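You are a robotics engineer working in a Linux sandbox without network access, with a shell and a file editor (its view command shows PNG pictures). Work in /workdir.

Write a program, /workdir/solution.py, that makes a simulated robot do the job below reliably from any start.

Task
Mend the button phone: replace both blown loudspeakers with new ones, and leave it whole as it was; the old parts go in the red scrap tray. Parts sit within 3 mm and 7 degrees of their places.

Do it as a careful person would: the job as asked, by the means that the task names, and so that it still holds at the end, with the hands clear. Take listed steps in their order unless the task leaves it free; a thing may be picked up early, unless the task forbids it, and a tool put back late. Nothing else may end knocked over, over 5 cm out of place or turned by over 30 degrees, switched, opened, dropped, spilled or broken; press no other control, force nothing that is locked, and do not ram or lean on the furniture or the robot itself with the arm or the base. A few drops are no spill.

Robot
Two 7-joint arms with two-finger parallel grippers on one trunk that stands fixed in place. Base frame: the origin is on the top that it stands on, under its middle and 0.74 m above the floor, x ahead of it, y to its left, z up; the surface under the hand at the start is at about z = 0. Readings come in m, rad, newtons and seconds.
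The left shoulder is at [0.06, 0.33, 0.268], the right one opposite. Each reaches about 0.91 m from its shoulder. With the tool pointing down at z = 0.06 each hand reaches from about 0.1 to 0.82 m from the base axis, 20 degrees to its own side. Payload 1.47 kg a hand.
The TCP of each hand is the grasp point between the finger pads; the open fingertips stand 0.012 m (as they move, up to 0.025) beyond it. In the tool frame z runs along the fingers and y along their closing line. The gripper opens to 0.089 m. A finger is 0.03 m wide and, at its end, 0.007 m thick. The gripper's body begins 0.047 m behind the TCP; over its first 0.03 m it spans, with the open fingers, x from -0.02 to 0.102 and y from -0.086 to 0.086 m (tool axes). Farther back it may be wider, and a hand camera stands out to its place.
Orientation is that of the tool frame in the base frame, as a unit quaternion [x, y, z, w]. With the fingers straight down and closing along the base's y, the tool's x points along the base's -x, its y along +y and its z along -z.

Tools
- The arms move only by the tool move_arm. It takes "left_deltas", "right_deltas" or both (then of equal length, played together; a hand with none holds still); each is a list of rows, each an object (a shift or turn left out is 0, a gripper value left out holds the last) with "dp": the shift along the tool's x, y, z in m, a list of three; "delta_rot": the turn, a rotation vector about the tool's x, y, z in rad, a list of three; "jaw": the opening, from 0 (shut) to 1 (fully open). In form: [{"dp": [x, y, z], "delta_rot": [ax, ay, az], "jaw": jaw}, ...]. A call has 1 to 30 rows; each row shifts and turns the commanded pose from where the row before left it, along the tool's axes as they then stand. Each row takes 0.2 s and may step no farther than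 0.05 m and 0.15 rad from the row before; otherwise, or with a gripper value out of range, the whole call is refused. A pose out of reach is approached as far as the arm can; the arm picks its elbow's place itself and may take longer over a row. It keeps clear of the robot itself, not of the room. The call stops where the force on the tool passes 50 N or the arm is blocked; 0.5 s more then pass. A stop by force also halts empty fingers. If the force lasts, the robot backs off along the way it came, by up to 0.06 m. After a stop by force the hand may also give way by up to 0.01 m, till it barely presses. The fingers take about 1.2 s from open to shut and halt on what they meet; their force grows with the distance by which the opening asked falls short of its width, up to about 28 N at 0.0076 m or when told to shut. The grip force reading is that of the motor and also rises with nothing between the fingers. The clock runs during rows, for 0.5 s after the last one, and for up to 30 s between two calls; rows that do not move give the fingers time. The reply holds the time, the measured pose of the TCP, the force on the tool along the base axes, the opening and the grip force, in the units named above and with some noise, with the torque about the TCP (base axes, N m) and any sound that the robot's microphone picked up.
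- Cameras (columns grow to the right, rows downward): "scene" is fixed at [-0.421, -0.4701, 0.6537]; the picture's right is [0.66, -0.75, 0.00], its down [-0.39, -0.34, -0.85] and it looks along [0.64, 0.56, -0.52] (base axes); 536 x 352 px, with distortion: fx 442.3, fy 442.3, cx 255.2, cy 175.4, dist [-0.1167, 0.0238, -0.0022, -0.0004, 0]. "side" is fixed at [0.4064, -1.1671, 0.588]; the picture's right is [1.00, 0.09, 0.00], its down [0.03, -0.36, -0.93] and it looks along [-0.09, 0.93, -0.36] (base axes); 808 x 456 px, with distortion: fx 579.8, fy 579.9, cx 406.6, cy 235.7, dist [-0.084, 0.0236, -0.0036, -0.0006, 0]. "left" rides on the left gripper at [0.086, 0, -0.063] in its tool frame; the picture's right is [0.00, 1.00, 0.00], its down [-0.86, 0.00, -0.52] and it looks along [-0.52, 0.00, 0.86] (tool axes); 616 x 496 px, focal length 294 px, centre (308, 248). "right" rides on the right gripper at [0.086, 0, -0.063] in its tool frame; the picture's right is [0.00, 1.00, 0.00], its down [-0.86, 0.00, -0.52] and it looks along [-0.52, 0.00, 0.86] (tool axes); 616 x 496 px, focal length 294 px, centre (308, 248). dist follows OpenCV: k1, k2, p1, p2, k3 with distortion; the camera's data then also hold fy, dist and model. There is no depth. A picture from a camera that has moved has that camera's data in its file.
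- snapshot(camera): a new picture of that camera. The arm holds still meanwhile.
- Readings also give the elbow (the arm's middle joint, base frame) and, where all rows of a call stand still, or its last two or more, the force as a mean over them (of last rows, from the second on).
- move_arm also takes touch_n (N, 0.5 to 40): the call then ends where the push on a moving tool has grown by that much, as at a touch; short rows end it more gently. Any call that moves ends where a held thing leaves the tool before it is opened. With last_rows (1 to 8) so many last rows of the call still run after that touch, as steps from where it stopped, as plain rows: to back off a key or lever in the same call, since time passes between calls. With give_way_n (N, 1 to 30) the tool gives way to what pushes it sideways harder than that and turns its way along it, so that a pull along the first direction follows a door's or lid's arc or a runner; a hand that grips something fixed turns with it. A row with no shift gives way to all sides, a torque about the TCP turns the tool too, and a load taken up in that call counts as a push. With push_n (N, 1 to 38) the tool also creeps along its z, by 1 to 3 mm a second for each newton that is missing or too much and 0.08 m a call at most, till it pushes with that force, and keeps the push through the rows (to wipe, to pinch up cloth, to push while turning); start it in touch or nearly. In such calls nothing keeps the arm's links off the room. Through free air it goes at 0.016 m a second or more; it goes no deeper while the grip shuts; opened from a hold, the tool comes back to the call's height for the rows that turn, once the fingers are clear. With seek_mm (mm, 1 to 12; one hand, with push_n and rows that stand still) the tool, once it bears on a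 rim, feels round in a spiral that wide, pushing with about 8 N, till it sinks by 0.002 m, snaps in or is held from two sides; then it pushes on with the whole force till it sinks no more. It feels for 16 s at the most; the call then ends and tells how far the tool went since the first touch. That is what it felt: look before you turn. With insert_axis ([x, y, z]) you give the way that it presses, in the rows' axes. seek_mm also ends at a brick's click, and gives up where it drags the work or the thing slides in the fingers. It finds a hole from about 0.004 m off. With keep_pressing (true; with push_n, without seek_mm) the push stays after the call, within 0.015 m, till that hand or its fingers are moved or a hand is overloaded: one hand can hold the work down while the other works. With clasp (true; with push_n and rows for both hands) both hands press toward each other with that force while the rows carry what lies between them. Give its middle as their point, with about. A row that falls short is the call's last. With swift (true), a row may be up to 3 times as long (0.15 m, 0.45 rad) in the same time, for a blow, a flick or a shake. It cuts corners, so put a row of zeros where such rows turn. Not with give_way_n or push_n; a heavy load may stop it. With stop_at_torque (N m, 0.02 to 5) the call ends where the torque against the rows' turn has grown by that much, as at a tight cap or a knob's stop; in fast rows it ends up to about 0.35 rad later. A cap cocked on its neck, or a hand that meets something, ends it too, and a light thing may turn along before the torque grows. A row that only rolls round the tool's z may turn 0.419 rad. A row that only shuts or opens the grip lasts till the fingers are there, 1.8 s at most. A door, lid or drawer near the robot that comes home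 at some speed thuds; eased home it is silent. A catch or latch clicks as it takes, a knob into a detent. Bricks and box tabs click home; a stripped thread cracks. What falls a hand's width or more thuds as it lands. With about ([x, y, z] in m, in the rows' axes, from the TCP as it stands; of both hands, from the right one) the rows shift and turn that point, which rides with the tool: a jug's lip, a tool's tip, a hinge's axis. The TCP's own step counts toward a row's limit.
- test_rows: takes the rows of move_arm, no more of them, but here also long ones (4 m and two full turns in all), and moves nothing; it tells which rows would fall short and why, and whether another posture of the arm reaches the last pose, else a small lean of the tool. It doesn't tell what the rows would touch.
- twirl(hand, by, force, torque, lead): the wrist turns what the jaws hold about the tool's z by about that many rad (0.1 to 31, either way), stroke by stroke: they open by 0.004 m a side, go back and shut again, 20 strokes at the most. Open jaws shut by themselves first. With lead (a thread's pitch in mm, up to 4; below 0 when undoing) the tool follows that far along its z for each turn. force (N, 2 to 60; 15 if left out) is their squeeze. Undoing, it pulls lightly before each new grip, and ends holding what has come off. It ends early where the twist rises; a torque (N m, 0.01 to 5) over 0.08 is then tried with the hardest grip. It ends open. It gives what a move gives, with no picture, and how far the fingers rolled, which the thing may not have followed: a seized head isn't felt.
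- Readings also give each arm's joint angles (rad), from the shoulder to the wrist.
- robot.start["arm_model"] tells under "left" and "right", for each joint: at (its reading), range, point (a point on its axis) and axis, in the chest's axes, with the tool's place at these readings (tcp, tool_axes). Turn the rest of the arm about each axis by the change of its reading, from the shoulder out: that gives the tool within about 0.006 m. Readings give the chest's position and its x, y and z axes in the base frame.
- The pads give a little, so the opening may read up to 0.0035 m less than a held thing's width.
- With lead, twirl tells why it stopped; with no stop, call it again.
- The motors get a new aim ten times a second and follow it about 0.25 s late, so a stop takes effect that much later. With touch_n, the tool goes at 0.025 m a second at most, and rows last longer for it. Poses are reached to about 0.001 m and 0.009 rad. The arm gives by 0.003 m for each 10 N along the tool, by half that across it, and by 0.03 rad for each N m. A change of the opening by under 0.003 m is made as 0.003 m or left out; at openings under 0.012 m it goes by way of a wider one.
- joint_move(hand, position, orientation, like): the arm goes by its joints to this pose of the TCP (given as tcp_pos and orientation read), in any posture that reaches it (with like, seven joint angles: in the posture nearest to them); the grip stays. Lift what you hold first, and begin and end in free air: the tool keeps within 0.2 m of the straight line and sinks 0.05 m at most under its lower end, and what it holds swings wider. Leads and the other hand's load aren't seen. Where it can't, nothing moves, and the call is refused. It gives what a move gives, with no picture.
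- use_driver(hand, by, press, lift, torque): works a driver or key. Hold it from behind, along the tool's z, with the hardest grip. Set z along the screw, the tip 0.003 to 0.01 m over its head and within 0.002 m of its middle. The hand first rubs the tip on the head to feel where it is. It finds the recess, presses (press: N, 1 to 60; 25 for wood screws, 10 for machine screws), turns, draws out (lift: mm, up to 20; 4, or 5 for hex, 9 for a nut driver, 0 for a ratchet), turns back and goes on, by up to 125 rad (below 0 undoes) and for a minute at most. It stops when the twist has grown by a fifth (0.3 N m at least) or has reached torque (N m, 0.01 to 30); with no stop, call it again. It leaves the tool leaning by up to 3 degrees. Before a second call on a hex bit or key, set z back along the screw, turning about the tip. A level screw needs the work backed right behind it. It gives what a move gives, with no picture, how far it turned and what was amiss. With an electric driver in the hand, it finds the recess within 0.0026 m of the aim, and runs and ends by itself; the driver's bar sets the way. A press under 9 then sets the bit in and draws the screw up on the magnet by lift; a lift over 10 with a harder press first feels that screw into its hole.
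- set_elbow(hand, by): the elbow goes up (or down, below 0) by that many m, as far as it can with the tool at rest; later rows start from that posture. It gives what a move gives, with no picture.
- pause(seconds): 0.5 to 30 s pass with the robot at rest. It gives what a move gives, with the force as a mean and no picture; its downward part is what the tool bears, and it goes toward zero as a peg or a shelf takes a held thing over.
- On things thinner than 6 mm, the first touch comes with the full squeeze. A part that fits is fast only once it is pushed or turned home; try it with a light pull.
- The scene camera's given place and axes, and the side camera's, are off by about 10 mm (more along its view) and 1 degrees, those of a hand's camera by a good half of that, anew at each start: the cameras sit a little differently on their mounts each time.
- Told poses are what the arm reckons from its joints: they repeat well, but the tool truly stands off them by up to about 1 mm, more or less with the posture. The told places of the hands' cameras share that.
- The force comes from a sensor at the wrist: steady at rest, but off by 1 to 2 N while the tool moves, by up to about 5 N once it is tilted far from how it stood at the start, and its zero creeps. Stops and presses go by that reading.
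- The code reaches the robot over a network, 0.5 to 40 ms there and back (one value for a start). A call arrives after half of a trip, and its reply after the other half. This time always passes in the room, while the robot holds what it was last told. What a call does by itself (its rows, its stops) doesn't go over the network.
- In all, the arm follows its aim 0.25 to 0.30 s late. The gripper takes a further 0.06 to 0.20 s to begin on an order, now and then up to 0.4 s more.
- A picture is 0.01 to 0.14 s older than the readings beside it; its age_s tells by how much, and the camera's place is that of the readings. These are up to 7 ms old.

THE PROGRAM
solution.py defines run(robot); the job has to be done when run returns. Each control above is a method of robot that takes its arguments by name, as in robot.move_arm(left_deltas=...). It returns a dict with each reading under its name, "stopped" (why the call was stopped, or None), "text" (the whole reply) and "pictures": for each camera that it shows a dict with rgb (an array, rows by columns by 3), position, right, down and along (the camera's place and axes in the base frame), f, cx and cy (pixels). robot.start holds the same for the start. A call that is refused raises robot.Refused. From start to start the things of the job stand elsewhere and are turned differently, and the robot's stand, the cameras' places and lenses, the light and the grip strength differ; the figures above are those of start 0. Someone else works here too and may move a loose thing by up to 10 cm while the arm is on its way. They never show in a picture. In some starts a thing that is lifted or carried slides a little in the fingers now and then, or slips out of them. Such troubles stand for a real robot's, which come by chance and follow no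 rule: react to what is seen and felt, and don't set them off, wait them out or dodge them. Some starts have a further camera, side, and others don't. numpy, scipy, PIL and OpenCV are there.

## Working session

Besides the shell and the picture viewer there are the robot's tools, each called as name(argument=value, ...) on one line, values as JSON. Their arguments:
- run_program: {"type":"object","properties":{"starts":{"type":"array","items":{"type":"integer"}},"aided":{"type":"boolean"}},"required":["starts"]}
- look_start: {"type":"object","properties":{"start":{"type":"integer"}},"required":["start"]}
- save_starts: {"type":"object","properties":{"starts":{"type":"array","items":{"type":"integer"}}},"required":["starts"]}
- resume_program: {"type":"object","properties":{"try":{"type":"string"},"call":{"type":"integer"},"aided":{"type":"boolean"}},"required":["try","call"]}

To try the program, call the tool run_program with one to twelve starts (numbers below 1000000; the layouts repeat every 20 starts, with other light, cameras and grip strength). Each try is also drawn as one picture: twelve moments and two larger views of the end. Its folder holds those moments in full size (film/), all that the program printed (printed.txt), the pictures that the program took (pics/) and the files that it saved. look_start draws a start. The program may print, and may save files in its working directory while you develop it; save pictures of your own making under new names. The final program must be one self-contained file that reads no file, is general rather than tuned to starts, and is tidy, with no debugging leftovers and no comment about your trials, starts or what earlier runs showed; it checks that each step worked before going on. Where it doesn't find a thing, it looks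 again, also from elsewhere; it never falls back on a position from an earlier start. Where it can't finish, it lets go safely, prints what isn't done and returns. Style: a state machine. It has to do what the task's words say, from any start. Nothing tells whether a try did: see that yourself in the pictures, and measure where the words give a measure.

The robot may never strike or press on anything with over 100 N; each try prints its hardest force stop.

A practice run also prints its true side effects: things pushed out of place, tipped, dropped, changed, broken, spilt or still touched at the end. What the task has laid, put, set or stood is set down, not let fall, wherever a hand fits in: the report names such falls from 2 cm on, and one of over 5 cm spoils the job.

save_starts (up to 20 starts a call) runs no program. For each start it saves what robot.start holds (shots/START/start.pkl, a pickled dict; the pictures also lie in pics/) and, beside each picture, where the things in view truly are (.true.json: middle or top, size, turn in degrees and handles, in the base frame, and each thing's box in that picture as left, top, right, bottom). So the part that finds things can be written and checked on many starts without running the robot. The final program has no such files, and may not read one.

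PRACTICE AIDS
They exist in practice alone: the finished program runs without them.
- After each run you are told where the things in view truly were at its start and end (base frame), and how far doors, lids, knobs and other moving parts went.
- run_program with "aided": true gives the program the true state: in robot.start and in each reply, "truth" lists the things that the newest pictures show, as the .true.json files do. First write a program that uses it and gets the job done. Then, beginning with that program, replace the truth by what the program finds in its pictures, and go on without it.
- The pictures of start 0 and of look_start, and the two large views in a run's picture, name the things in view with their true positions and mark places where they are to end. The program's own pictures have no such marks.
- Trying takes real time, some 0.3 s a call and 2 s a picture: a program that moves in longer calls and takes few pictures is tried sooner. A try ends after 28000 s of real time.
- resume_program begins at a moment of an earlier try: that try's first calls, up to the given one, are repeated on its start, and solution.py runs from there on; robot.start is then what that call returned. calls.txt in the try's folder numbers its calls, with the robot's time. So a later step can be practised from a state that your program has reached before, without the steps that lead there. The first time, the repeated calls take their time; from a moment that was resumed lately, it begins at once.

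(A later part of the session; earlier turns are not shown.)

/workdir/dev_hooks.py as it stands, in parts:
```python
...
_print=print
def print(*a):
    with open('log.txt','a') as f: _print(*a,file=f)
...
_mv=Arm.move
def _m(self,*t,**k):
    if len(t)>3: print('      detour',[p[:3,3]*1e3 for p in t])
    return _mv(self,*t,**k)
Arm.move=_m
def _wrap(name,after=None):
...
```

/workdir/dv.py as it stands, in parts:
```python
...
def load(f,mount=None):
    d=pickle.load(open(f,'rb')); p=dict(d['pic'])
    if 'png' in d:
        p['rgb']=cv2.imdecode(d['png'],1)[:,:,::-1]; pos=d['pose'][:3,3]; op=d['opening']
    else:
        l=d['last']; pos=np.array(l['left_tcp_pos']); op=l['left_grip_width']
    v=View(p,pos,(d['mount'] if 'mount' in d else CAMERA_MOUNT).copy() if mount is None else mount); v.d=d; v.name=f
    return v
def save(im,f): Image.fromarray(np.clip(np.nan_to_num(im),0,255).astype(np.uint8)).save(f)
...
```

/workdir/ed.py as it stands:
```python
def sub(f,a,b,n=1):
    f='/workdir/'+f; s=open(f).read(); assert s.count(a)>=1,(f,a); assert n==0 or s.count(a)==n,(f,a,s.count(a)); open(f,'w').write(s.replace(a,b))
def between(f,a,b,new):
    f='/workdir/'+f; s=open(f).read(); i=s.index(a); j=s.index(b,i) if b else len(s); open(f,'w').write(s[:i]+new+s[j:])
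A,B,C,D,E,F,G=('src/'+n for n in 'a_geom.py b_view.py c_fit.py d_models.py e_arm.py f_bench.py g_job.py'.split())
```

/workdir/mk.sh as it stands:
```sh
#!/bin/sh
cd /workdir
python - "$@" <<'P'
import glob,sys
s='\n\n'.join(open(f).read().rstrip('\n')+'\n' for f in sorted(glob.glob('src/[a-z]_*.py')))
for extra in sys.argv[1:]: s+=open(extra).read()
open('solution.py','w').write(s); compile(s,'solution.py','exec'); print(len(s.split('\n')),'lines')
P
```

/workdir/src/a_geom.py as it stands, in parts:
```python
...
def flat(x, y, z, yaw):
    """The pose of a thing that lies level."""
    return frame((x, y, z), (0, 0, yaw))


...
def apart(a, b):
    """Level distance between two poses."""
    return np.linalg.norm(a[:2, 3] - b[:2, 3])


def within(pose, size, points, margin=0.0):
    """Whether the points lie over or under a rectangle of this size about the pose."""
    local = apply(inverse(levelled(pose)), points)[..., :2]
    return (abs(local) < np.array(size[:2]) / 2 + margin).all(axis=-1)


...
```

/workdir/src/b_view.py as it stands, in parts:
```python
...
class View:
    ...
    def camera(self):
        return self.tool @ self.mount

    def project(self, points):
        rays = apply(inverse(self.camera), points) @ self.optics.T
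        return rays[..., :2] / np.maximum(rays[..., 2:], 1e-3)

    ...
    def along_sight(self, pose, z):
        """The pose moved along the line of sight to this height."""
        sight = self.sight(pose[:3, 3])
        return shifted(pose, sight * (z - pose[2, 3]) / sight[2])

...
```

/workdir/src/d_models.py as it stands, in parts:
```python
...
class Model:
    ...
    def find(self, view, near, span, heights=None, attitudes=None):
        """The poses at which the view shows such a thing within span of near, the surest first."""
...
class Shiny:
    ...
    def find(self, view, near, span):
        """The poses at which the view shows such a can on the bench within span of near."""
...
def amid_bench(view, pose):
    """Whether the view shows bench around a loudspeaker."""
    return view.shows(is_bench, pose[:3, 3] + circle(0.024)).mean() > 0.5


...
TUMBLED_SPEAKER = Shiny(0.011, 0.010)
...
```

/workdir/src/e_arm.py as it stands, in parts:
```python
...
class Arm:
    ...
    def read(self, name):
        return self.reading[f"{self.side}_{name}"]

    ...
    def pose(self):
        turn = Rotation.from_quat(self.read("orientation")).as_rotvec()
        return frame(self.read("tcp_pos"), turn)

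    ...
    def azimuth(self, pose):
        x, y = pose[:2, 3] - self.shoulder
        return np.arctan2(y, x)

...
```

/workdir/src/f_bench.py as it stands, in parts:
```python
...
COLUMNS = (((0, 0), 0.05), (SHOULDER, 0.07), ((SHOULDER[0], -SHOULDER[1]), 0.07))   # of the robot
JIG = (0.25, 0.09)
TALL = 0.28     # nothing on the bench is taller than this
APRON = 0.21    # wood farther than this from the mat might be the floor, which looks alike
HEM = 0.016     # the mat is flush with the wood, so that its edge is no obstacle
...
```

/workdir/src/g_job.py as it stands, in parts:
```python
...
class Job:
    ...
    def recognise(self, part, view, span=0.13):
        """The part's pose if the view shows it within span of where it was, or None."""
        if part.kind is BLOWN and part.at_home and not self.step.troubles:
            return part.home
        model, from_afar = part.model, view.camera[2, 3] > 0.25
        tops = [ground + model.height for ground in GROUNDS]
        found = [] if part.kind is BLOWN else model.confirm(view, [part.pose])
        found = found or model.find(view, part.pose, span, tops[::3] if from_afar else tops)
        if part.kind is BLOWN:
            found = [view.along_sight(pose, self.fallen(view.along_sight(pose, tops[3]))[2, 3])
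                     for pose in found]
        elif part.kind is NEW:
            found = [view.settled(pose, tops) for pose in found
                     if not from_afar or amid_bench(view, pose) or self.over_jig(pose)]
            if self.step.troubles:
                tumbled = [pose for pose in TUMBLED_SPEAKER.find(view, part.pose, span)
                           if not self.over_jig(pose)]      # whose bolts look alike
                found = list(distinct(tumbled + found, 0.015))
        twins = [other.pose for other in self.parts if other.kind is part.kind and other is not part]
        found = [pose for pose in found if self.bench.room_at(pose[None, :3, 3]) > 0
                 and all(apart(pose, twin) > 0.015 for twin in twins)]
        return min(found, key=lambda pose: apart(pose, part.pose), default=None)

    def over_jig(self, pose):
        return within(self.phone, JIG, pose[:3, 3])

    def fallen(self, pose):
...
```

```bash
cd /workdir; cat src/b_view.py src/c_fit.py src/d_models.py
```

```text
# ---------------------------------------------------------------- pictures

CAMERA_PITCH = 0.5439
CAMERA_MOUNT = frame((0.086, 0, -0.063), (0, -CAMERA_PITCH, 0)) @ frame(turn=(0, 0, np.pi / 2))


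def is_mat(r, g, b):
    return (b > 1.2 * r) & (b > g) & (b > 50)


def is_wood(r, g, b):
    return (r > 1.5 * b) & (r > 1.1 * g) & (r < 1.6 * g) & (r > 60)


def is_bench(r, g, b):
    return is_mat(r, g, b) | is_wood(r, g, b)


def is_edge(r, g, b):
    return ndimage.morphological_gradient(np.log([r, g, b]), (1, 3, 3)).max(axis=0) > 0.16


def is_bare(r, g, b):
    return ndimage.binary_erosion(is_bench(r, g, b) & ~is_edge(r, g, b))


def is_seam(r, g, b):
    """An edge with the bench's colours on both sides, as the spares board has it."""
    things = ndimage.binary_opening(~is_bench(r, g, b), np.ones((5, 5)))
    return is_edge(r, g, b) & ~ndimage.binary_dilation(things, iterations=6)


def is_pale(r, g, b):
    return ~is_bench(r, g, b) & (np.minimum(r, b) > 0.65 * np.maximum(r, g)) & (g > 80)


def is_metal(r, g, b):
    return (b < 1.15 * r) & (b > 0.65 * np.maximum(r, g)) & (g > 60)


def is_red(r, g, b):
    return (r > 1.9 * g) & (g < 1.6 * b) & (r > 60)


def is_brown(r, g, b):
    return (r > 1.25 * g) & (g > 1.1 * b) & (r < 2.6 * g) & (r < 125) & (g < 75)


def channels(photo):
    return ndimage.gaussian_filter(photo, (0.8, 0.8, 0)).transpose(2, 0, 1) + 1


class View:
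    """A picture of a hand camera, with the pose of the tool that carries it."""

    def __init__(self, picture, tcp, mount):
        self.rgb = np.asarray(picture["rgb"], np.float32)
        self.optics = np.array([[picture["f"], 0, picture["cx"] - 0.5],
                                [0, picture["f"], picture["cy"] - 0.5], [0, 0, 1]])
        axes = np.column_stack([picture[name] for name in ("right", "down", "along")])
        self.tool = frame(tcp, Rotation.from_matrix(axes @ CAMERA_MOUNT[:3, :3].T).as_rotvec())
        self.mount, self.masks = mount, {}

    @property
    def camera(self):
        return self.tool @ self.mount

    def project(self, points):
        rays = apply(inverse(self.camera), points) @ self.optics.T
        return rays[..., :2] / np.maximum(rays[..., 2:], 1e-3)

    def colours(self, pixels):
        """The colours at a two-dimensional array of pixels; black beyond the picture."""
        return cv2.remap(self.rgb, pixels.astype(np.float32), None, cv2.INTER_LINEAR)

    def rectified(self, centre, axes, half):
        """A plane as a picture, half steps to either side of its centre along its two axes."""
        back = inverse(self.camera)
        plane = np.column_stack([back[:3, :3] @ axes.T, apply(back, centre - half @ axes)])
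        return cv2.warpPerspective(self.rgb, self.optics @ plane, tuple(2 * half + 1),
                                   flags=cv2.INTER_LINEAR | cv2.WARP_INVERSE_MAP)

    def brightness(self, pose, radius):
        """The middling brightness along a circle about the pose."""
        points = apply(pose, circle(radius))
        return np.median(self.colours(self.project(points[None])).max(axis=2))

    def sight(self, point):
        """The direction from a point to the camera."""
        way = self.camera[:3, 3] - point
        return way / np.linalg.norm(way)

    def along_sight(self, pose, z):
        """The pose moved along the line of sight to this height."""
        sight = self.sight(pose[:3, 3])
        return shifted(pose, sight * (z - pose[2, 3]) / sight[2])

    def settled(self, pose, heights):
        """Distance is what a picture tells worst: puts a level pose at a known height near it."""
        z = min(heights, key=lambda z: abs(z - pose[2, 3]))
        close = abs(z - pose[2, 3]) < 0.004 and tilt_of(pose) < 0.1
        return self.along_sight(pose, z) if close else pose

    def shows(self, test, points):
        """Whether these points in space pass a test of the colours; False beyond the picture."""
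        pixels = np.moveaxis(self.project(points)[..., ::-1], -1, 0)
        if test not in self.masks:
            self.masks[test] = test(*channels(self.rgb))
        return ndimage.map_coordinates(self.masks[test], pixels, order=0)
# ---------------------------------------------------------------- fitting edges

PIXEL_NOISE = 0.4
# How far a pose may be off its guess: along, then about its own axes.
LEVEL = (0.01, 0.01, 0.0003, 0.001, 0.001, 0.2)
LOOSE = (0.01, 0.01, 0.01, 0.3, 0.3, 0.2)
GRIPPED = (0.004, 0.001, 0.002, 0.005, 0.1, 0.01)
MOUNT_PLAY = (0.006, 0.006, 0.006, 0.01, 0.01, 0.01)


def match_edges(model, pose, view, reach):
    """Seeks each edge point of the model within reach pixels across its edge.

    Returns the pixels found, the edge's normals, and which points were found.
    """
    pixels = view.project(apply(pose, model.points))
    along = view.project(apply(pose, model.ends)) - view.project(apply(pose, model.starts))
    normals = np.column_stack([-along[:, 1], along[:, 0]])
    normals /= np.maximum(np.linalg.norm(normals, axis=1, keepdims=True), 1e-9)
    offsets = np.arange(-reach - 2, reach + 2.1, 0.5)
    profile = view.colours(pixels[:, None] + offsets[:, None] * normals[:, None])
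    step, level, offsets = profile[:, 4:] - profile[:, :-4], profile[:, 2:-2], offsets[2:-2]
    wanted, middle = model.outside - model.inside, (model.outside + model.inside) / 2
    contrast = np.linalg.norm(wanted, axis=1, keepdims=True)
    rise = np.einsum("pkc,pc->pk", step, wanted / contrast)
    gain = np.linalg.norm(level, axis=2) / np.linalg.norm(middle, axis=1, keepdims=True)
    likely = ((rise > 0.75 * np.linalg.norm(step, axis=2)) & (rise > 0.2 * gain * contrast)
              & (gain > 0.2) & (rise == ndimage.maximum_filter1d(rise, 5, axis=1)))
    likely[:, :2] = likely[:, -2:] = False
    merit = np.where(likely, rise * np.exp(-0.5 * (offsets / reach) ** 2), 0)
    rows, peak = np.arange(len(pixels)), np.clip(merit.argmax(axis=1), 2, len(offsets) - 3)
    before, top, after = (rise[rows, peak + k] for k in (-2, 0, 2))
    fine = 0.5 * (after - before) / np.maximum(2 * top - before - after, 1e-6)
    found = pixels + (offsets[peak] + np.clip(fine, -0.5, 0.5))[:, None] * normals
    return found, normals, merit.max(axis=1) > 0


def edge_errors(model, pose, view, match):
    found, normals, valid = match
    pixels = view.project(apply(pose, model.points[valid]))
    errors = ((pixels - found[valid]) * normals[valid]).sum(axis=1)
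    if model.round:     # blur widens all light patches, which would falsify so small a size
        lighter = np.sign((model.outside - model.inside)[valid].sum(axis=1))
        errors -= lighter * (np.tanh(errors) @ lighter) / (len(errors) + 5)
    return errors


def agreement(model, pose, view):
    """The share of the model's edges that the view shows where this pose has them."""
    errors = edge_errors(model, pose, view, match_edges(model, pose, view, 2))
    return (abs(errors) < 0.9).sum() / len(model.points)


def best_change(errors, play, scale):
    """The small poses, within their play, that make the pixel errors least; outliers count little."""
    def changes(scaled):
        return [frame(six[:3], six[3:]) for six in (scaled * play).reshape(-1, 6)]

    def residuals(scaled):
        error = np.concatenate(errors(*changes(scaled)))
        softened = np.sign(error) * scale * np.sqrt(np.log1p((error / scale) ** 2))
        return np.concatenate([softened / PIXEL_NOISE, scaled])

    return changes(optimize.least_squares(residuals, np.zeros(len(play)), method="lm").x)


def fit(model, guess, view, play, reaches):
    """The pose near the guess at which the model's edges fit the view best."""
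    pose = guess
    for reach in reaches:
        match = match_edges(model, pose, view, reach)
        pose = guess @ best_change(lambda change: [edge_errors(model, guess @ change, view, match)],
                                   play, reach / 3)[0]
    return pose


def fit_mount(model, guess, views, poses):
    """Corrects the views' shared mount so that they all show the model at one pose; returns it."""
    pairs = [(view, match_edges(model, pose, view, 2)) for view, pose in zip(views, poses)]
    mount = views[0].mount

    def errors(change, mount_change):
        mount[:] = CAMERA_MOUNT @ mount_change
        return [edge_errors(model, guess @ change, *pair) for pair in pairs]

    change, mount_change = best_change(errors, LEVEL + MOUNT_PLAY, 10)
    mount[:] = CAMERA_MOUNT @ mount_change
    return guess @ change
# ---------------------------------------------------------------- what the things look like

GREEN, GREY, RED, BLACK = (82, 105, 55), (160, 155, 148), (190, 55, 45), (50, 48, 44)
CREAM, PRINT, DIM = (215, 200, 175), (175, 162, 140), (90, 100, 105)


@dataclass
class Mark:
    """A patch of one colour; with a ground colour, its outline is an edge to be fitted."""
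    outline: np.ndarray     # closed and anticlockwise
    colour: tuple
    ground: tuple = None


def disc(x, radius, colour, ground=None, z=0.0):
    return Mark(circle(radius, z) + (x, 0, 0), colour, ground)


def box(x, y, length, width, colour, ground=None, z=0.0):
    corners = [np.array([x + i * length / 2, y + j * width / 2, z])
               for i, j in ((1, 1), (-1, 1), (-1, -1), (1, -1), (1, 1))]
    sides = [np.linspace(a, b, int(np.linalg.norm(b - a) / 0.001), endpoint=False)
             for a, b in zip(corners, corners[1:])]
    return Mark(np.vstack(sides + corners[:1]), colour, ground)


def yaws(step, end=360):
    return [flat(0, 0, 0, yaw) for yaw in np.radians(np.arange(0, end, step))]


class Model:
    """A kind of thing, and how to find it in a view."""
    least_likeness = 0.4

    def __init__(self, size, grain, attitudes):
        self.length, self.width, self.height = self.size = size
        self.round = self.length == self.width
        self.grain, self.attitudes = grain, attitudes

    def middle(self, pose):
        return apply(pose, (0, 0, -self.height / 2))

    def search(self, view, centre, span, attitudes):
        """Rough poses within span of centre, the most alike first."""
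        margin = (np.array([self.length, self.width]) / 2 / self.grain).astype(int) + 8
        found = []
        for attitude in attitudes:
            axes = attitude[:3, :2].T * (1, 1, 0) * self.grain
            half = margin + int(span / np.linalg.norm(axes, axis=1).min())
            likeness = self.likeness(view.rectified(centre, axes, half))
            peaks = likeness >= np.maximum(cv2.dilate(likeness, np.ones((9, 9))),
                                           self.least_likeness)
            for cell in np.argwhere(peaks):
                shift = (cell - np.array(likeness.shape) // 2)[::-1] @ axes
                if np.linalg.norm(shift) <= span:
                    found.append((likeness[tuple(cell)], shifted(attitude, centre + shift)))
        return found

    def find(self, view, near, span, heights=None, attitudes=None):
        """The poses at which the view shows such a thing within span of near, the surest first."""
        found = [pair for z in heights or [near[2, 3]]
                 for pair in self.search(view, np.append(near[:2, 3], z), span,
                                         attitudes or self.attitudes)]
        rough = distinct([pose for _, pose in sorted(found, key=lambda pair: -pair[0])], 0.008)
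        return list(distinct(self.confirm(view, list(islice(rough, 25))), self.width / 2))


class Marked(Model):
    """A thing that is known by the marks on its top, given in the order of painting."""

    def __init__(self, size, grain, attitudes, sureness, marks):
        super().__init__(size, grain, attitudes)
        self.sureness = sureness
        edged = [mark for mark in marks if mark.ground]
        self.starts = np.vstack([mark.outline[:-1] for mark in edged])
        self.ends = np.vstack([mark.outline[1:] for mark in edged])
        self.points = (self.starts + self.ends) / 2
        counts = [len(mark.outline) - 1 for mark in edged]
        self.inside = np.repeat([mark.colour for mark in edged], counts, axis=0)
        self.outside = np.repeat([mark.ground for mark in edged], counts, axis=0)

        half = (marks[0].outline[:, :2].max(axis=0) / grain).astype(int)
        canvas = np.full((*(8 * half[::-1] + 4), 3), marks[0].colour, np.float32)
        for mark in marks:
            corners = 4 * (mark.outline[:, :2] / grain + half) + 1.5
            cv2.fillPoly(canvas, [np.round(16 * corners).astype(np.int32)], mark.colour, shift=4)
        canvas = cv2.resize(canvas, tuple(2 * half + 1), interpolation=cv2.INTER_AREA)
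        self.pattern = cv2.GaussianBlur(canvas, (0, 0), 0.8)

    def likeness(self, photo):
        return cv2.matchTemplate(cv2.GaussianBlur(photo, (0, 0), 0.6), self.pattern,
                                 cv2.TM_CCOEFF_NORMED)

    def confirm(self, view, guesses, play=LOOSE, shown=1.0):
        """The fitted poses of those guesses that the view bears out, the surest first."""
        rated = sorted((self.rated_fit(view, guess, play) for guess in guesses),
                       key=lambda pair: -pair[0])
        return [pose for share, pose in rated if share >= shown * self.sureness]

    def rated_fit(self, view, guess, play):
        pose = fit(self, guess, view, play, (8, 4, 2, 2))
        return agreement(self, pose, view), pose


class Ringed(Marked):
    """A small disc with a dark ring around a light middle."""

    def rated_fit(self, view, guess, play):
        pose = fit(self, guess, view, play, (3, 2, 2))
        sight = view.sight(pose[:3, 3])
        # A disc looks the same at two tilts; the smaller one is taken.
        twin = pose @ frame(turn=np.pi * sight @ pose[:3, :3]) @ flat(0, 0, 0, np.pi)
        pose = fit(self, min(pose, twin, key=tilt_of), view, play, (2,))
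        ring, middle = (view.brightness(pose, share * self.width) for share in (0.3, 0.07))
        plain_to_see = sight @ pose[:3, 2] > 0.3 and ring < 0.6 * middle
        return plain_to_see * agreement(self, pose, view), pose


class Plain(Model):
    """A thing that is known by its colour and size."""
    least_likeness = 0.45

    def __init__(self, size, grain, attitudes, has_colour):
        super().__init__(size, grain, attitudes)
        self.has_colour = has_colour

    def likeness(self, photo):
        """How much more of the colour there is inside the outline than around it."""
        own = self.has_colour(*channels(photo)).astype(np.float32)
        seen = np.maximum(own, photo.max(axis=2) > 45)
        inner = (np.array([self.length, self.width]) / 2 / self.grain).astype(int) * 2 + 1
        own_in, seen_in, own_all, seen_all = (
            cv2.boxFilter(mask, -1, tuple(size), normalize=False)
            for size in (inner, inner + 10) for mask in (own, seen))
        inside = own_in / np.maximum(seen_in, 0.5 * inner.prod())
        return inside - (own_all - own_in + 1) / (seen_all - seen_in + 1)

    def confirm(self, view, guesses):
        return [pose for pose in guesses if not self.round or self.outlined(view, pose)]

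    def outlined(self, view, pose):
        """Whether the disc has a sharp edge on most sides, which a shadow has not."""
        rays = circle(self.width / 2)[:, None] * np.arange(0.3, 1.75, 0.05)[:, None]
        colours = np.log(view.colours(view.project(apply(pose, rays))) + 10)
        steps = np.linalg.norm(colours[:, 4:] - colours[:, :-4], axis=2).max(axis=1)
        return (steps > 0.4).mean() > 0.75


class Shiny:
    """A metal can on its edge or its face.  It is pale where it does not mirror the bench."""
    GRAIN, LEVEL = 0.001, 0.015     # of the plane on which pale patches are compared

    def __init__(self, radius, height):
        self.radius, self.height = radius, height
        wall = np.vstack([circle(radius, -depth)[1:]
                          for depth in np.arange(self.GRAIN / 2, height, self.GRAIN)])
        back = np.vstack([circle(ring, -height)[1:]
                          for ring in np.arange(self.GRAIN / 2, radius, self.GRAIN)])
        self.points = np.vstack([wall, back])
        self.normals = np.vstack([wall * (1, 1, 0) / radius, 0 * back - UP])
        on_edge = frame((height / 2, 0, radius), (0, np.pi / 2, 0))
        self.attitudes = [UPSIDE_DOWN] + [yaw @ on_edge for yaw in yaws(10, 180)]

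    def find(self, view, near, span):
        """The poses at which the view shows such a can on the bench within span of near."""
        centre, half = np.append(near[:2, 3], self.LEVEL), np.full(2, int(span / self.GRAIN))
        photo = view.rectified(centre, np.eye(3)[:2] * self.GRAIN, half)
        patches = ndimage.label(is_metal(*channels(photo)))[0].T
        areas, found = np.bincount(patches.ravel()), []
        for label in np.flatnonzero((areas > 90) & (areas < 500)):
            patch = patches == label
            middle = np.argwhere(patch).mean(axis=0)
            spot = centre + np.append(middle - half, 0) * self.GRAIN
            overlap, pose = max((self.match(attitude, view, spot, patch, middle)
                                 for attitude in self.attitudes), key=lambda pair: pair[0])
            if overlap > 0.68 and amid_bench(view, pose):
                found += self.with_face(view, pose)
        return found

    def match(self, attitude, view, spot, patch, middle):
        """How well a can in this attitude explains a pale patch at a spot, and its pose then."""
        sight = view.sight(spot)
        points, normals = apply(attitude, self.points), self.normals @ attitude[:3, :3].T
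        facing = normals @ sight
        pale = (facing > 0) & (2 * facing * normals[:, 2] > sight[2] - 0.1)
        areas, points = facing[pale] / sight[2], points[pale]
        seen_at = points + np.outer(self.LEVEL - points[:, 2], sight / sight[2])
        seen_middle = np.average(seen_at, axis=0, weights=areas)
        cells = middle + (seen_at - seen_middle)[:, :2] / self.GRAIN
        common = areas @ ndimage.map_coordinates(patch, cells.T, order=0)
        return common / (areas.sum() + patch.sum() - common), shifted(attitude, spot - seen_middle)

    def with_face(self, view, pose):
        """The pose with the dark face where the view has it; none if that face is on top."""
        turned = pose @ frame((0, 0, -self.height)) @ UPSIDE_DOWN
        far, near = sorted((pose, turned), key=lambda end: end[:3, 2] @ view.sight(pose[:3, 3]))
        ring = view.brightness(near, 0.6 * self.radius)
        if pose[2, 2] < -0.5:
            return [pose] if ring > 0.75 * view.brightness(near, 0.002) else []
        return [near if ring < 0.4 * view.brightness(levelled(near), 0.03) else far]


def amid_bench(view, pose):
    """Whether the view shows bench around a loudspeaker."""
    return view.shows(is_bench, pose[:3, 3] + circle(0.024)).mean() > 0.5


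SEAT = 0.049    # of a loudspeaker, from the middle of the phone
LEANING = [yaw @ frame(turn=(tilt, 0, 0)) for tilt in (0.65, 1.0) for yaw in yaws(30, 180)]

BACK_COVER = Marked((0.142, 0.058, 0.015), 0.002, yaws(6), 0.7, [
    box(0, 0, 0.138, 0.054, GREEN),
    *(disc(x, 0.01385, BLACK, GREEN, z=0.00015) for x in (-SEAT, SEAT)),
    *(box(x, 0, 0.0029, 0.0399, BLACK, GREEN) for x in np.linspace(-0.027, 0.001, 5)),
    box(0.024, 0, 0.01435, 0.0264, RED, GREEN, z=0.0002),
    disc(0.024, 0.0037, BLACK, RED, z=0.0003)])
INNER_COVER = Marked((0.134, 0.051, 0.0135), 0.002, yaws(6), 0.7, [
    box(0, 0, 0.130, 0.048, GREY),
    *(disc(x, 0.0108, BLACK, GREY) for x in (-SEAT, SEAT)),
    *(box(SEAT, y, 0.0258, 0.0078, RED, GREY) for y in (-0.019, 0.019))])
BATTERY = Marked((0.065, 0.043, 0.011), 0.002, yaws(10), 0.65, [
    box(0, 0, 0.07, 0.048, DIM),
    box(0, 0, 0.06405, 0.04277, CREAM, DIM),
    box(-0.005, 0.005, 0.042, 0.014, PRINT),
    box(0.02655, 0, 0.00855, 0.0405, RED, CREAM, z=0.00015)])
NEW_SPEAKER = Ringed((0.022, 0.022, 0.010), 0.0013, [np.eye(4), *LEANING], 0.92, [
    disc(0, 0.011, GREY), disc(0, 0.00934, BLACK, GREY), disc(0, 0.0039, GREY, BLACK)])
TUMBLED_SPEAKER = Shiny(0.011, 0.010)
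BLOWN_SPEAKER = Plain((0.022, 0.022, 0.010), 0.0015, [np.eye(4)], is_brown)
TRAY = Plain((0.13, 0.10, 0.025), 0.003, yaws(7.5, 180), is_red)
```

```bash
cd /workdir; cat dv.py; cat tmp/c4.py; cat tmp/t3.py
```

```text
# development helpers for vision
import pickle,glob,sys,os
sys.path.insert(0,"/workdir")
_src=''.join(open(f).read()+'\n' for f in sorted(glob.glob('/workdir/src/[a-d]_*.py')))
exec(compile(_src,'vision','exec'),globals())
from PIL import Image
MODE=os.environ.get('MODE','A')
def load(f,mount=None):
    d=pickle.load(open(f,'rb')); p=dict(d['pic'])
    if 'png' in d:
        p['rgb']=cv2.imdecode(d['png'],1)[:,:,::-1]; pos=d['pose'][:3,3]; op=d['opening']
    else:
        l=d['last']; pos=np.array(l['left_tcp_pos']); op=l['left_grip_width']
    v=View(p,pos,(d['mount'] if 'mount' in d else CAMERA_MOUNT).copy() if mount is None else mount); v.d=d; v.name=f
    return v
def save(im,f): Image.fromarray(np.clip(np.nan_to_num(im),0,255).astype(np.uint8)).save(f)
def ortho(v,pose,L,W,res):
    u,w=np.meshgrid(np.arange(-L/2,L/2+1e-9,res),np.arange(W/2,-W/2-1e-9,-res))
    return v.colours(v.project(apply(pose,np.dstack([u,w,0*u]))))
def grid(im,L,W,res,step=0.01):
    im=np.nan_to_num(im).copy()
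    for u in np.arange(-int(L/2/step)*step,L/2,step):
        c=int(round((u+L/2)/res)); im[::4,c]=(255,255,0)
    for w in np.arange(-int(W/2/step)*step,W/2,step):
        r=int(round((W/2-w)/res)); im[r,::4]=(255,255,0)
    return im
exec(open('/workdir/dv.py').read())
np.set_printoptions(suppress=True,precision=3,linewidth=200)
ims=[]
for i in (1,2,3,4,31,38):
    v=load('runs/024_start14/v%03d.pkl'%i); im=np.ascontiguousarray(v.rgb)
    P=NEW_SPEAKER.find(v,v.camera,.45,[.01]) if i<5 else NEW_SPEAKER.find(v,v.d['ppose'],.25,[.01,.018,.026,.038,.052])
    for p in P:
        print(i,p[:3,3],round(np.degrees(tilt_of(p))),round(agreement(NEW_SPEAKER,p,v),2),view_ok:=v.shows(is_bench,p[:3,3]+disc(0,.024,None).outline).mean().round(2))
        cv2.circle(im,tuple(v.project(p[:3,3]).astype(int).tolist()),16,(0,255,0),1)
    ims.append(im)
save(np.vstack([np.hstack([ims[0],ims[1]]),np.hstack([ims[2],ims[4]])]),'tmp/a.png')
exec(open('/workdir/dv.py').read())
import time
np.set_printoptions(suppress=True,precision=2,linewidth=200)
JIG=(.25,.09); t0=time.time(); n=0
# false alarms and hits of the tumbled model over all saved empty-handed views
for f in sorted(glob.glob('runs/01[89]_start*/v*.pkl')+glob.glob('runs/02[0123]_start*/v*.pkl')):
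    v=load(f); d=v.d
    if d['in_hand'] is not None or d['phone'] is None or d['ppose'] is None or d['part']!='new loudspeaker': continue
    T=[t for t in d['truth'] or [] if t['name']=='new loudspeaker' and t['tilt']>60]
    P=[p for p in TUMBLED_SPEAKER.find(v,d['ppose'],.25 if v.tool[2,3]>.15 else .13) if not within(d['phone'],JIG,p[:3,3])]; n+=1
    hit=[p for p in P if any(np.linalg.norm(p[:2,3]-t['centre'][:2])<.012 for t in T)]
    if len(P)!=len(hit) or len(hit)!=len(T): print(f[5:-4],round(v.tool[2,3],2),[(t['centre'],t['tilt']) for t in d['truth'] or [] if t['name']=='new loudspeaker'],[(p[:3,3]*1e3,p[:3,2]) for p in P])
print(n,(time.time()-t0)/n)
```

```bash
cd /workdir; cat > tmp/c5.py <<'P'
exec(open('/workdir/dv.py').read())
np.set_printoptions(suppress=True,precision=3,linewidth=200)
ims=[]
for i in (32,33,34,35,36,37):
    v=load('runs/026_start46/v%03d.pkl'%i); im=np.ascontiguousarray(v.rgb)
    c=v.project(np.array([.235,.04,.005])).astype(int)
    x0,y0=np.clip(c[0]-70,0,616-140),np.clip(c[1]-70,0,496-140)
    ims.append(cv2.resize(im[y0:y0+140,x0:x0+140],None,fx=3,fy=3,interpolation=cv2.INTER_CUBIC))
    p=flat(.235,.04,.01,0)
    print(i,v.camera[:3,3],[ (q[:3,3],q[:3,2]) for q in TUMBLED_SPEAKER.find(v,p,.05)], within(v.d['phone'],(.25,.09),p[:3,3]), amid_bench(v,p))
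save(np.vstack([np.hstack(ims[:3]),np.hstack(ims[3:])]),'tmp/a.png')
P
python tmp/c5.py
```

```text
32 [0.312 0.063 0.146] [(array([0.234, 0.041, 0.   ]), array([ 0., -0., -1.])), (array([0.274, 0.05 , 0.   ]), array([ 0., -0., -1.]))] True True
33 [0.313 0.063 0.255] [(array([0.235, 0.041, 0.   ]), array([ 0., -0., -1.])), (array([0.274, 0.051, 0.   ]), array([ 0., -0., -1.]))] True True
34 [0.313 0.063 0.385] [(array([0.235, 0.042, 0.   ]), array([ 0., -0., -1.])), (array([0.274, 0.051, 0.   ]), array([ 0., -0., -1.]))] True True
35 [0.297 0.155 0.437] [(array([0.232, 0.041, 0.   ]), array([ 0., -0., -1.])), (array([0.273, 0.051, 0.   ]), array([ 0., -0., -1.]))] True True
36 [ 0.296 -0.144  0.437] [(array([0.233, 0.041, 0.   ]), array([ 0., -0., -1.])), (array([0.273, 0.047, 0.   ]), array([ 0., -0., -1.]))] True True
37 [0.2   0.114 0.146] [(array([0.234, 0.041, 0.   ]), array([ 0., -0., -1.]))] True True
```

View /workdir/tmp/a.png

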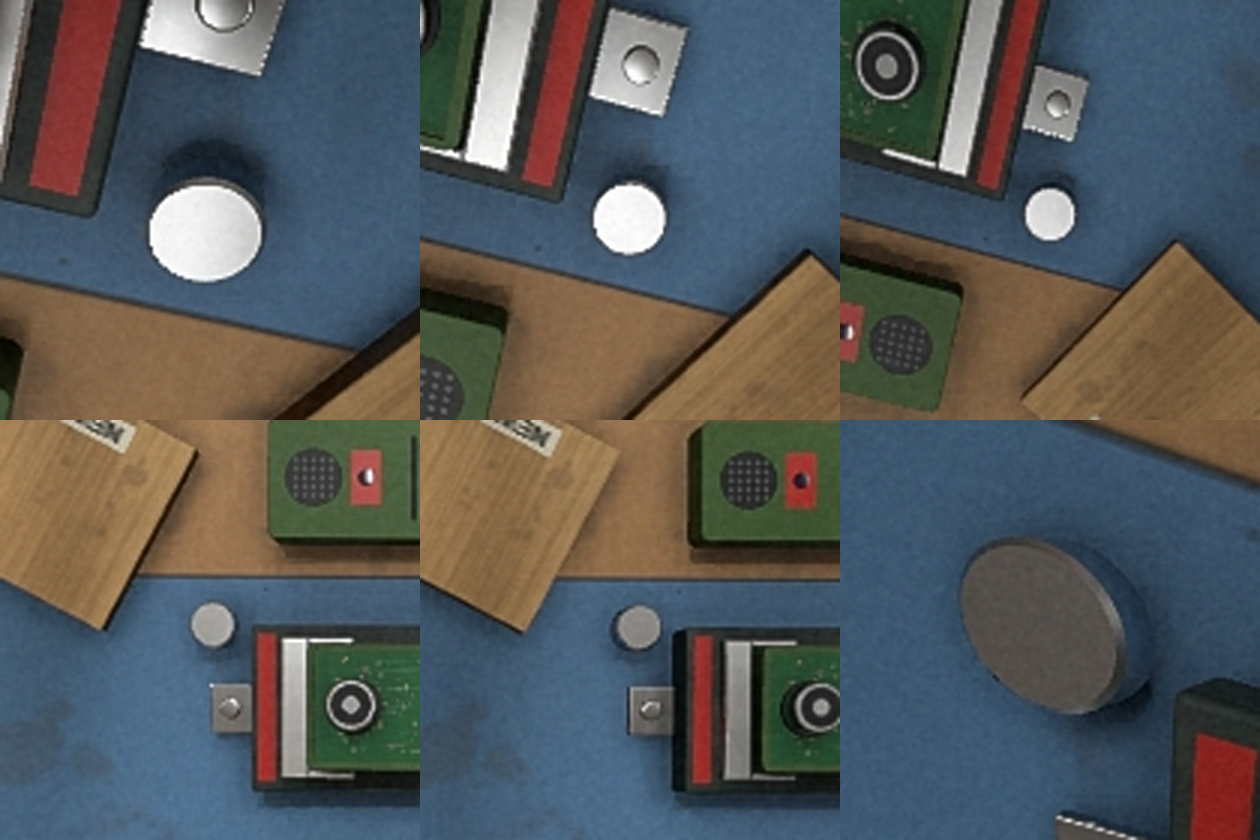

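```bash
cd /workdir; python - <<'P'
from ed import *
sub(G,'''and all(apart(pose, twin) > 0.015 for twin in twins)]''','''and all(apart(view.along_sight(pose, twin[2, 3]), twin) > 0.015 for twin in twins)]''')
sub(G,'''        return within(self.phone, JIG, pose[:3, 3])
''','''        return any(within(self.phone, size, pose[:3, 3]) for size in JIG_PIECES)
''')
sub(F,'''JIG = (0.25, 0.09)
''','''JIG = (0.25, 0.09)
JIG_PIECES = ((0.2, 0.09), (0.25, 0.03))    # its body, and the tabs by which it is bolted down
''')
sub('dev_hooks.py','''    return _mv(self,*t,**k)
''','''    try: return _mv(self,*t,**k)
    finally: _pos(self,'move')
def _pos(self,what):
    with open('posture.txt','a') as f: _print(f"{self.reading['t']:.1f}",self.side[0],what,np.round(self.pose[:3,3]*1e3).astype(int),'az',round(np.degrees(self.azimuth(self.pose))),'j',np.round(np.degrees(self.read('joint angles'))).astype(int),'elbow',np.round(np.array(self.read('elbow'))*1e3).astype(int),file=f)
''')
P
./mk.sh dev_hooks.py
```

```text
1632 lines
```

run_program(starts=[36,38,46], aided=true)

```text
start 36: the program ran to its end; ended at 426 s after 337 calls; force stops 0; side effects: none; picture: runs/028_start36/film.png
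truly, at the start (base frame, m): new loudspeaker middle [0.333, 0.015, 0.01], turned -157.0 degrees; new loudspeaker middle [0.353, -0.153, 0.005], turned 105.0 degrees; button phone body middle [0.175, 0.16, 0.024], turned -90.0 degrees; green back cover middle [0.175, 0.16, 0.038], turned -90.0 degrees; red scrap tray top [0.175, -0.225, 0.004], turned -90.0 degrees; button phone leaflet middle [0.426, 0.297, 0.133], turned -89.0 degrees; spares board middle [0.286, -0.017, 0.004], turned -60.0 degrees
truly, at the end (base frame, m): new loudspeaker middle [0.175, 0.111, 0.033], turned 170.0 degrees; button phone body middle [0.175, 0.16, 0.024], turned -90.0 degrees; green back cover middle [0.175, 0.16, 0.038], turned -90.0 degrees; blown loudspeaker middle [0.199, -0.25, 0.009], turned 109.0 degrees; blown loudspeaker middle [0.197, -0.205, 0.009], turned -90.0 degrees; red scrap tray top [0.178, -0.225, 0.004], turned -91.0 degrees; spares board middle [0.286, -0.017, 0.004], turned -60.0 degrees; button phone leaflet middle [0.427, 0.297, 0.133], turned -89.0 degrees; mug middle [0.59, -0.46, 0.048], turned 50.0 degrees
real 1558s; done 13; ['trouble: the new loudspeaker sits badly between the fingers']

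start 38: the program ran to its end; ended at 297 s after 240 calls; force stops 0; side effects: none; picture: runs/028_start38/film.png
truly, at the start (base frame, m): new loudspeaker middle [0.212, -0.064, 0.013], turned -59.0 degrees; new loudspeaker middle [0.047, 0.096, 0.005], turned 79.0 degrees; button phone body middle [0.225, 0.16, 0.024], turned -90.0 degrees; green back cover middle [0.225, 0.16, 0.038], turned -90.0 degrees; red scrap tray top [0.225, -0.225, 0.004], turned -90.0 degrees; button phone leaflet middle [0.547, 0.143, 0.133], turned -104.0 degrees; spares board middle [0.247, -0.045, 0.004], turned -78.0 degrees; red scrap tray middle [0.225, -0.225, 0.013], turned -90.0 degrees
truly, at the end (base frame, m): new loudspeaker middle [0.225, 0.209, 0.033], turned -64.0 degrees; new loudspeaker middle [0.225, 0.111, 0.033], turned -57.0 degrees; button phone body middle [0.225, 0.16, 0.024], turned -90.0 degrees; green back cover middle [0.225, 0.16, 0.038], turned -90.0 degrees; red scrap tray top [0.225, -0.225, 0.004], turned -90.0 degrees; spares board middle [0.247, -0.045, 0.004], turned -78.0 degrees; button phone leaflet middle [0.547, 0.143, 0.133], turned -104.0 degrees; mug middle [0.64, -0.46, 0.048], turned 50.0 degrees
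real 1078s; done 10; ['trouble: the fingers missed the battery']

start 46: the program ran to its end; ended at 340 s after 282 calls; force stops 0; side effects: none; picture: runs/028_start46/film.png
truly, at the start (base frame, m): new loudspeaker middle [0.226, 0.001, 0.009], turned 69.0 degrees; new loudspeaker middle [0.39, 0.193, 0.005], turned -27.0 degrees; button phone body middle [0.275, 0.16, 0.024], turned -90.0 degrees; green back cover middle [0.275, 0.16, 0.038], turned -90.0 degrees; red scrap tray top [0.275, -0.225, 0.004], turned -90.0 degrees; button phone leaflet middle [0.563, 0.054, 0.133], turned -97.0 degrees; red scrap tray middle [0.275, -0.225, 0.013], turned -90.0 degrees; spares board middle [0.161, -0.053, 0.004], turned -117.0 degrees
truly, at the end (base frame, m): new loudspeaker middle [0.275, 0.208, 0.033], turned -92.0 degrees; new loudspeaker middle [0.274, 0.111, 0.033], turned -31.0 degrees; button phone body middle [0.275, 0.16, 0.024], turned -90.0 degrees; green back cover middle [0.275, 0.16, 0.038], turned -90.0 degrees; red scrap tray top [0.275, -0.225, 0.004], turned -90.0 degrees; button phone leaflet middle [0.563, 0.054, 0.133], turned -97.0 degrees; spares board middle [0.161, -0.053, 0.004], turned -117.0 degrees
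real 1249s; done 11; ['trouble: the left hand did not arrive (stopped in row 12 (left hand): the held thing left ', 'trouble: the new loudspeaker sits badly between the fingers', 'trouble: the fingers missed the battery']
```

```bash
cd /workdir; cat runs/028_start36/posture.txt | sed -e 's/  */ /g; s/\[ /[/g; s/move //' | awk 'NR<=110' | cut -c1-120
```

```text
1.4 l [421 412 360] az 13 j [-46 -24 26 116 10 86 157] elbow [25 260 555]
2.1 r [463 10 360] az 40 j [31 11 11 82 -2 87 -139] elbow [145 -268 546]
22.2 r [331 -180 361] az 29 j [59 -10 -36 104 8 112 -153] elbow [81 -354 564]
25.6 l [330 180 360] az -29 j [57 -10 -34 104 8 112 -153] elbow [80 353 564]
32.4 l [171 152 122] az -58 j [52 -51 7 174 7 57 -38] elbow [-65 479 494]
35.4 l [182 154 121] az -55 j [38 -51 21 173 19 58 14] elbow [-107 438 489]
39.9 l [182 163 120] az -54 j [61 -52 -10 175 -9 57 -93] elbow [-29 510 487]
42.9 l [175 121 120] az -61 j [53 -41 9 170 8 51 -34] elbow [-39 449 522]
44.6 l [182 184 121] az -50 j [48 -59 3 178 3 61 -42] elbow [-92 495 463]
47.0 l [176 159 116] az -56 j [51 -52 6 176 5 56 -38] elbow [-67 481 491]
48.1 l [175 159 82] az -56 j [52 -45 6 179 6 46 -38] elbow [-48 458 514]
53.9 l [175 159 73] az -56 j [52 -43 6 180 6 43 -38] elbow [-43 452 519]
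54.9 l [175 159 73] az -56 j [52 -43 6 180 6 43 -38] elbow [-43 452 519]
57.7 l [160 -48 74] az -75 j [55 1 21 145 -1 34 -14] elbow [77 275 560]
63.1 l [160 -48 27] az -75 j [55 10 19 145 -7 26 -10] elbow [102 240 549]
65.2 l [159 -47 105] az -75 j [54 -4 22 144 2 40 -17] elbow [61 296 564]
67.6 l [176 158 113] az -56 j [51 -51 7 176 7 55 -39] elbow [-69 476 493]
68.7 l [176 159 80] az -56 j [51 -44 8 179 7 45 -39] elbow [-51 454 515]
74.0 l [175 159 75] az -56 j [51 -43 8 180 8 43 -39] elbow [-47 451 518]
74.9 l [175 159 76] az -56 j [51 -43 8 179 8 44 -39] elbow [-48 452 517]
79.0 l [252 432 77] az 28 j [34 -95 -74 171 -75 98 -65] elbow [-154 536 257]
84.6 l [252 432 30] az 28 j [32 -92 -88 172 -88 93 -67] elbow [-162 528 258]
86.7 l [252 432 105] az 28 j [36 -95 -66 168 -67 100 -65] elbow [-148 543 264]
89.5 l [176 159 113] az -56 j [88 -60 -39 174 -37 65 -6] elbow [87 565 449]
90.8 l [176 110 80] az -62 j [100 -38 -46 169 -38 46 -1] elbow [123 473 522]
96.2 l [175 110 74] az -62 j [99 -36 -46 170 -38 44 -1] elbow [121 466 525]
97.2 l [175 110 77] az -62 j [99 -37 -46 170 -38 45 -1] elbow [121 470 524]
101.0 l [97 115 76] az -80 j [92 -40 -17 177 -16 42 90] elbow [79 480 525]
106.3 l [97 115 30] az -80 j [91 -24 -17 179 -17 25 90] elbow [77 405 556]
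108.4 l [97 115 104] az -80 j [91 -47 -14 175 -13 51 89] elbow [75 508 506]
112.0 l [175 110 108] az -62 j [102 -46 -45 167 -37 56 0] elbow [133 503 499]
113.0 l [176 110 78] az -62 j [102 -39 -48 169 -41 47 1] elbow [130 474 519]
117.8 l [175 110 75] az -62 j [102 -38 -49 170 -41 46 1] elbow [132 472 520]
118.7 l [175 110 79] az -62 j [102 -39 -48 169 -41 47 1] elbow [132 477 517]
122.2 l [194 -209 78] az -76 j [116 36 -46 106 32 52 -35] elbow [6 132 484]
123.7 l [194 -206 79] az -76 j [116 36 -46 106 32 52 -35] elbow [6 133 485]
129.3 l [194 -206 35] az -76 j [114 40 -43 107 36 48 -37] elbow [4 115 466]
131.5 l [193 -205 105] az -76 j [117 33 -47 105 29 55 -33] elbow [10 145 496]
134.9 l [176 208 108] az -47 j [79 -79 -42 180 -42 79 -12] elbow [40 611 363]
136.1 l [175 209 78] az -46 j [87 -91 -63 181 -63 90 -3] elbow [89 625 289]
140.8 l [176 209 74] az -46 j [94 -107 -72 180 -72 107 4] elbow [131 610 196]
141.8 l [176 209 77] az -46 j [94 -106 -70 180 -71 106 4] elbow [131 612 206]
146.2 l [404 -3 77] az -44 j [153 -85 -85 119 -83 92 2] elbow [343 417 301]
152.1 l [405 -4 30] az -44 j [153 -87 -90 119 -87 89 2] elbow [345 416 284]
154.2 l [404 -4 104] az -44 j [153 -83 -81 118 -79 94 2] elbow [342 414 313]
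156.2 l [403 -4 360] az -44 j [162 -62 -62 89 -59 115 -4] elbow [310 360 426]
161.1 r [374 -544 360] az -34 j [-31 -19 -3 114 -1 85 -131] elbow [21 -309 562]
167.8 r [160 -47 90] az 71 j [53 -20 19 162 11 38 -27] elbow [14 -363 560]
170.8 r [157 -44 90] az 71 j [64 -19 8 161 5 37 -85] elbow [34 -366 562]
175.3 r [155 -48 90] az 71 j [44 -22 30 162 18 39 32] elbow [-7 -358 557]
180.5 r [161 -74 82] az 68 j [98 -52 -71 179 -78 27 13] elbow [140 -541 462]
182.6 r [157 -13 90] az 73 j [139 -30 -69 153 -40 47 14] elbow [190 -378 531]
184.4 r [156 -73 90] az 69 j [123 -43 -60 163 -47 53 15] elbow [195 -456 502]
188.4 r [404 -3 90] az 44 j [163 -27 -116 125 -33 48 67] elbow [221 -331 518]
189.9 r [409 -8 49] az 43 j [165 -34 -120 125 -43 45 87] elbow [251 -336 497]
194.8 r [410 -9 45] az 43 j [163 -37 -118 124 -46 47 90] elbow [260 -343 488]
196.0 r [410 -10 78] az 42 j [158 -34 -113 124 -42 50 87] elbow [244 -351 501]
200.8 r [408 -55 78] az 38 j [141 -49 -97 129 -59 61 -10] elbow [268 -431 455]
206.1 r [408 -56 30] az 38 j [146 -52 -105 129 -65 56 -8] elbow [286 -421 439]
208.2 r [408 -56 106] az 38 j [138 -47 -92 128 -55 64 -12] elbow [257 -434 466]
210.2 r [408 -56 360] az 38 j [134 -39 -67 100 -36 96 -22] elbow [211 -418 509]
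215.0 l [395 434 360] az 17 j [-12 -24 -4 119 -1 86 -130] elbow [-12 318 557]
221.7 l [410 -56 90] az -48 j [48 20 -1 115 1 45 -43] elbow [159 219 526]
223.0 l [409 -67 51] az -49 j [49 25 0 115 0 40 -41] elbow [174 200 510]
227.9 l [410 -67 46] az -49 j [48 26 0 115 0 39 -41] elbow [176 198 508]
229.1 l [410 -67 78] az -49 j [48 22 0 114 0 44 -41] elbow [166 210 519]
233.7 l [196 -248 77] az -77 j [60 35 20 97 -15 51 93] elbow [148 141 480]
235.1 l [203 -251 78] az -76 j [60 36 20 94 -14 52 93] elbow [150 137 476]
240.4 l [203 -251 35] az -76 j [61 40 18 95 -16 47 94] elbow [155 124 460]
242.5 l [202 -250 105] az -76 j [60 34 20 94 -13 55 92] elbow [146 145 485]
246.0 l [332 5 90] az -50 j [37 4 13 138 -2 38 72] elbow [111 277 556]
250.4 l [336 14 90] az -49 j [35 4 13 138 -1 38 40] elbow [109 280 557]
252.8 l [337 14 89] az -49 j [36 4 13 138 -2 39 72] elbow [111 279 557]
254.7 l [337 15 90] az -49 j [35 4 14 138 -1 39 52] elbow [110 280 557]
259.6 l [335 12 56] az -49 j [30 9 18 139 -5 32 -92] elbow [133 268 550]
264.3 l [335 13 51] az -49 j [30 10 18 139 -6 32 -92] elbow [136 266 549]
265.4 l [334 13 81] az -49 j [30 5 19 138 -3 37 -94] elbow [116 278 556]
266.4 l [334 13 81] az -49 j [30 5 19 138 -3 37 -94] elbow [116 278 556]
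270.0 l [84 -115 81] az -87 j [54 11 32 133 -9 39 3] elbow [94 235 548]
276.8 l [84 -116 35] az -87 j [57 18 29 133 -16 32 8] elbow [112 204 533]
279.0 l [83 -115 106] az -87 j [53 7 34 132 -6 42 1] elbow [84 249 554]
281.2 l [85 -116 90] az -87 j [54 10 34 132 -9 40 3] elbow [91 239 550]
284.6 l [84 -121 49] az -87 j [62 16 24 132 -11 34 92] elbow [99 209 537]
289.3 l [84 -121 46] az -87 j [63 16 24 132 -12 34 93] elbow [99 207 536]
290.4 l [84 -120 78] az -87 j [61 11 26 132 -8 39 90] elbow [90 228 546]
293.8 l [174 111 78] az -62 j [58 -30 6 172 5 38 -31] elbow [1 412 548]
294.8 l [178 110 64] az -62 j [57 -26 6 173 5 33 -32] elbow [12 394 555]
297.2 l [178 110 63] az -62 j [57 -25 6 173 5 32 -32] elbow [13 393 555]
298.0 l [175 110 63] az -62 j [58 -26 6 173 5 33 -31] elbow [11 396 554]
300.7 l [175 110 58] az -62 j [58 -25 6 173 5 31 -31] elbow [15 389 556]
302.9 l [175 110 105] az -62 j [58 -36 6 170 5 45 -31] elbow [-14 436 536]
304.2 l [174 110 109] az -63 j [58 -36 6 169 5 46 -31] elbow [-15 436 536]
307.4 l [347 -164 89] az -60 j [54 28 7 103 -4 49 -26] elbow [164 177 501]
310.8 l [353 -154 50] az -59 j [56 31 3 105 -2 44 -21] elbow [169 165 491]
315.5 l [353 -154 46] az -59 j [56 32 4 105 -2 43 -21] elbow [170 164 489]
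316.7 l [353 -153 78] az -59 j [55 28 4 104 -2 47 -21] elbow [163 175 500]
321.1 l [175 207 78] az -47 j [86 -87 -61 181 -61 86 -3] elbow [87 624 309]
322.1 l [178 208 64] az -46 j [88 -91 -70 181 -70 91 -1] elbow [100 625 280]
324.9 l [179 209 62] az -46 j [90 -96 -73 181 -73 96 0] elbow [109 623 253]
325.7 l [176 208 62] az -47 j [91 -99 -74 181 -74 99 2] elbow [116 620 235]
328.5 l [176 208 58] az -47 j [92 -106 -79 181 -79 106 3] elbow [122 612 198]
330.6 l [175 208 105] az -46 j [98 -102 -59 177 -60 103 5] elbow [146 613 236]
332.0 l [175 208 108] az -46 j [99 -101 -58 176 -59 103 5] elbow [148 613 238]
335.6 l [48 116 90] az -93 j [125 -52 -42 175 -39 56 121] elbow [208 480 478]
337.2 l [97 115 52] az -80 j [120 -43 -56 175 -52 46 113] elbow [187 463 502]
342.8 l [96 114 44] az -80 j [121 -41 -58 175 -53 43 114] elbow [184 453 509]
344.0 l [97 115 76] az -80 j [118 -50 -50 174 -47 54 111] elbow [191 491 482]
347.6 l [176 110 76] az -62 j [122 -63 -70 166 -64 69 18] elbow [236 520 415]
348.4 l [175 111 69] az -62 j [122 -62 -71 167 -66 67 18] elbow [236 517 419]
352.3 l [175 110 58] az -62 j [123 -61 -74 167 -68 65 19] elbow [238 511 424]
```

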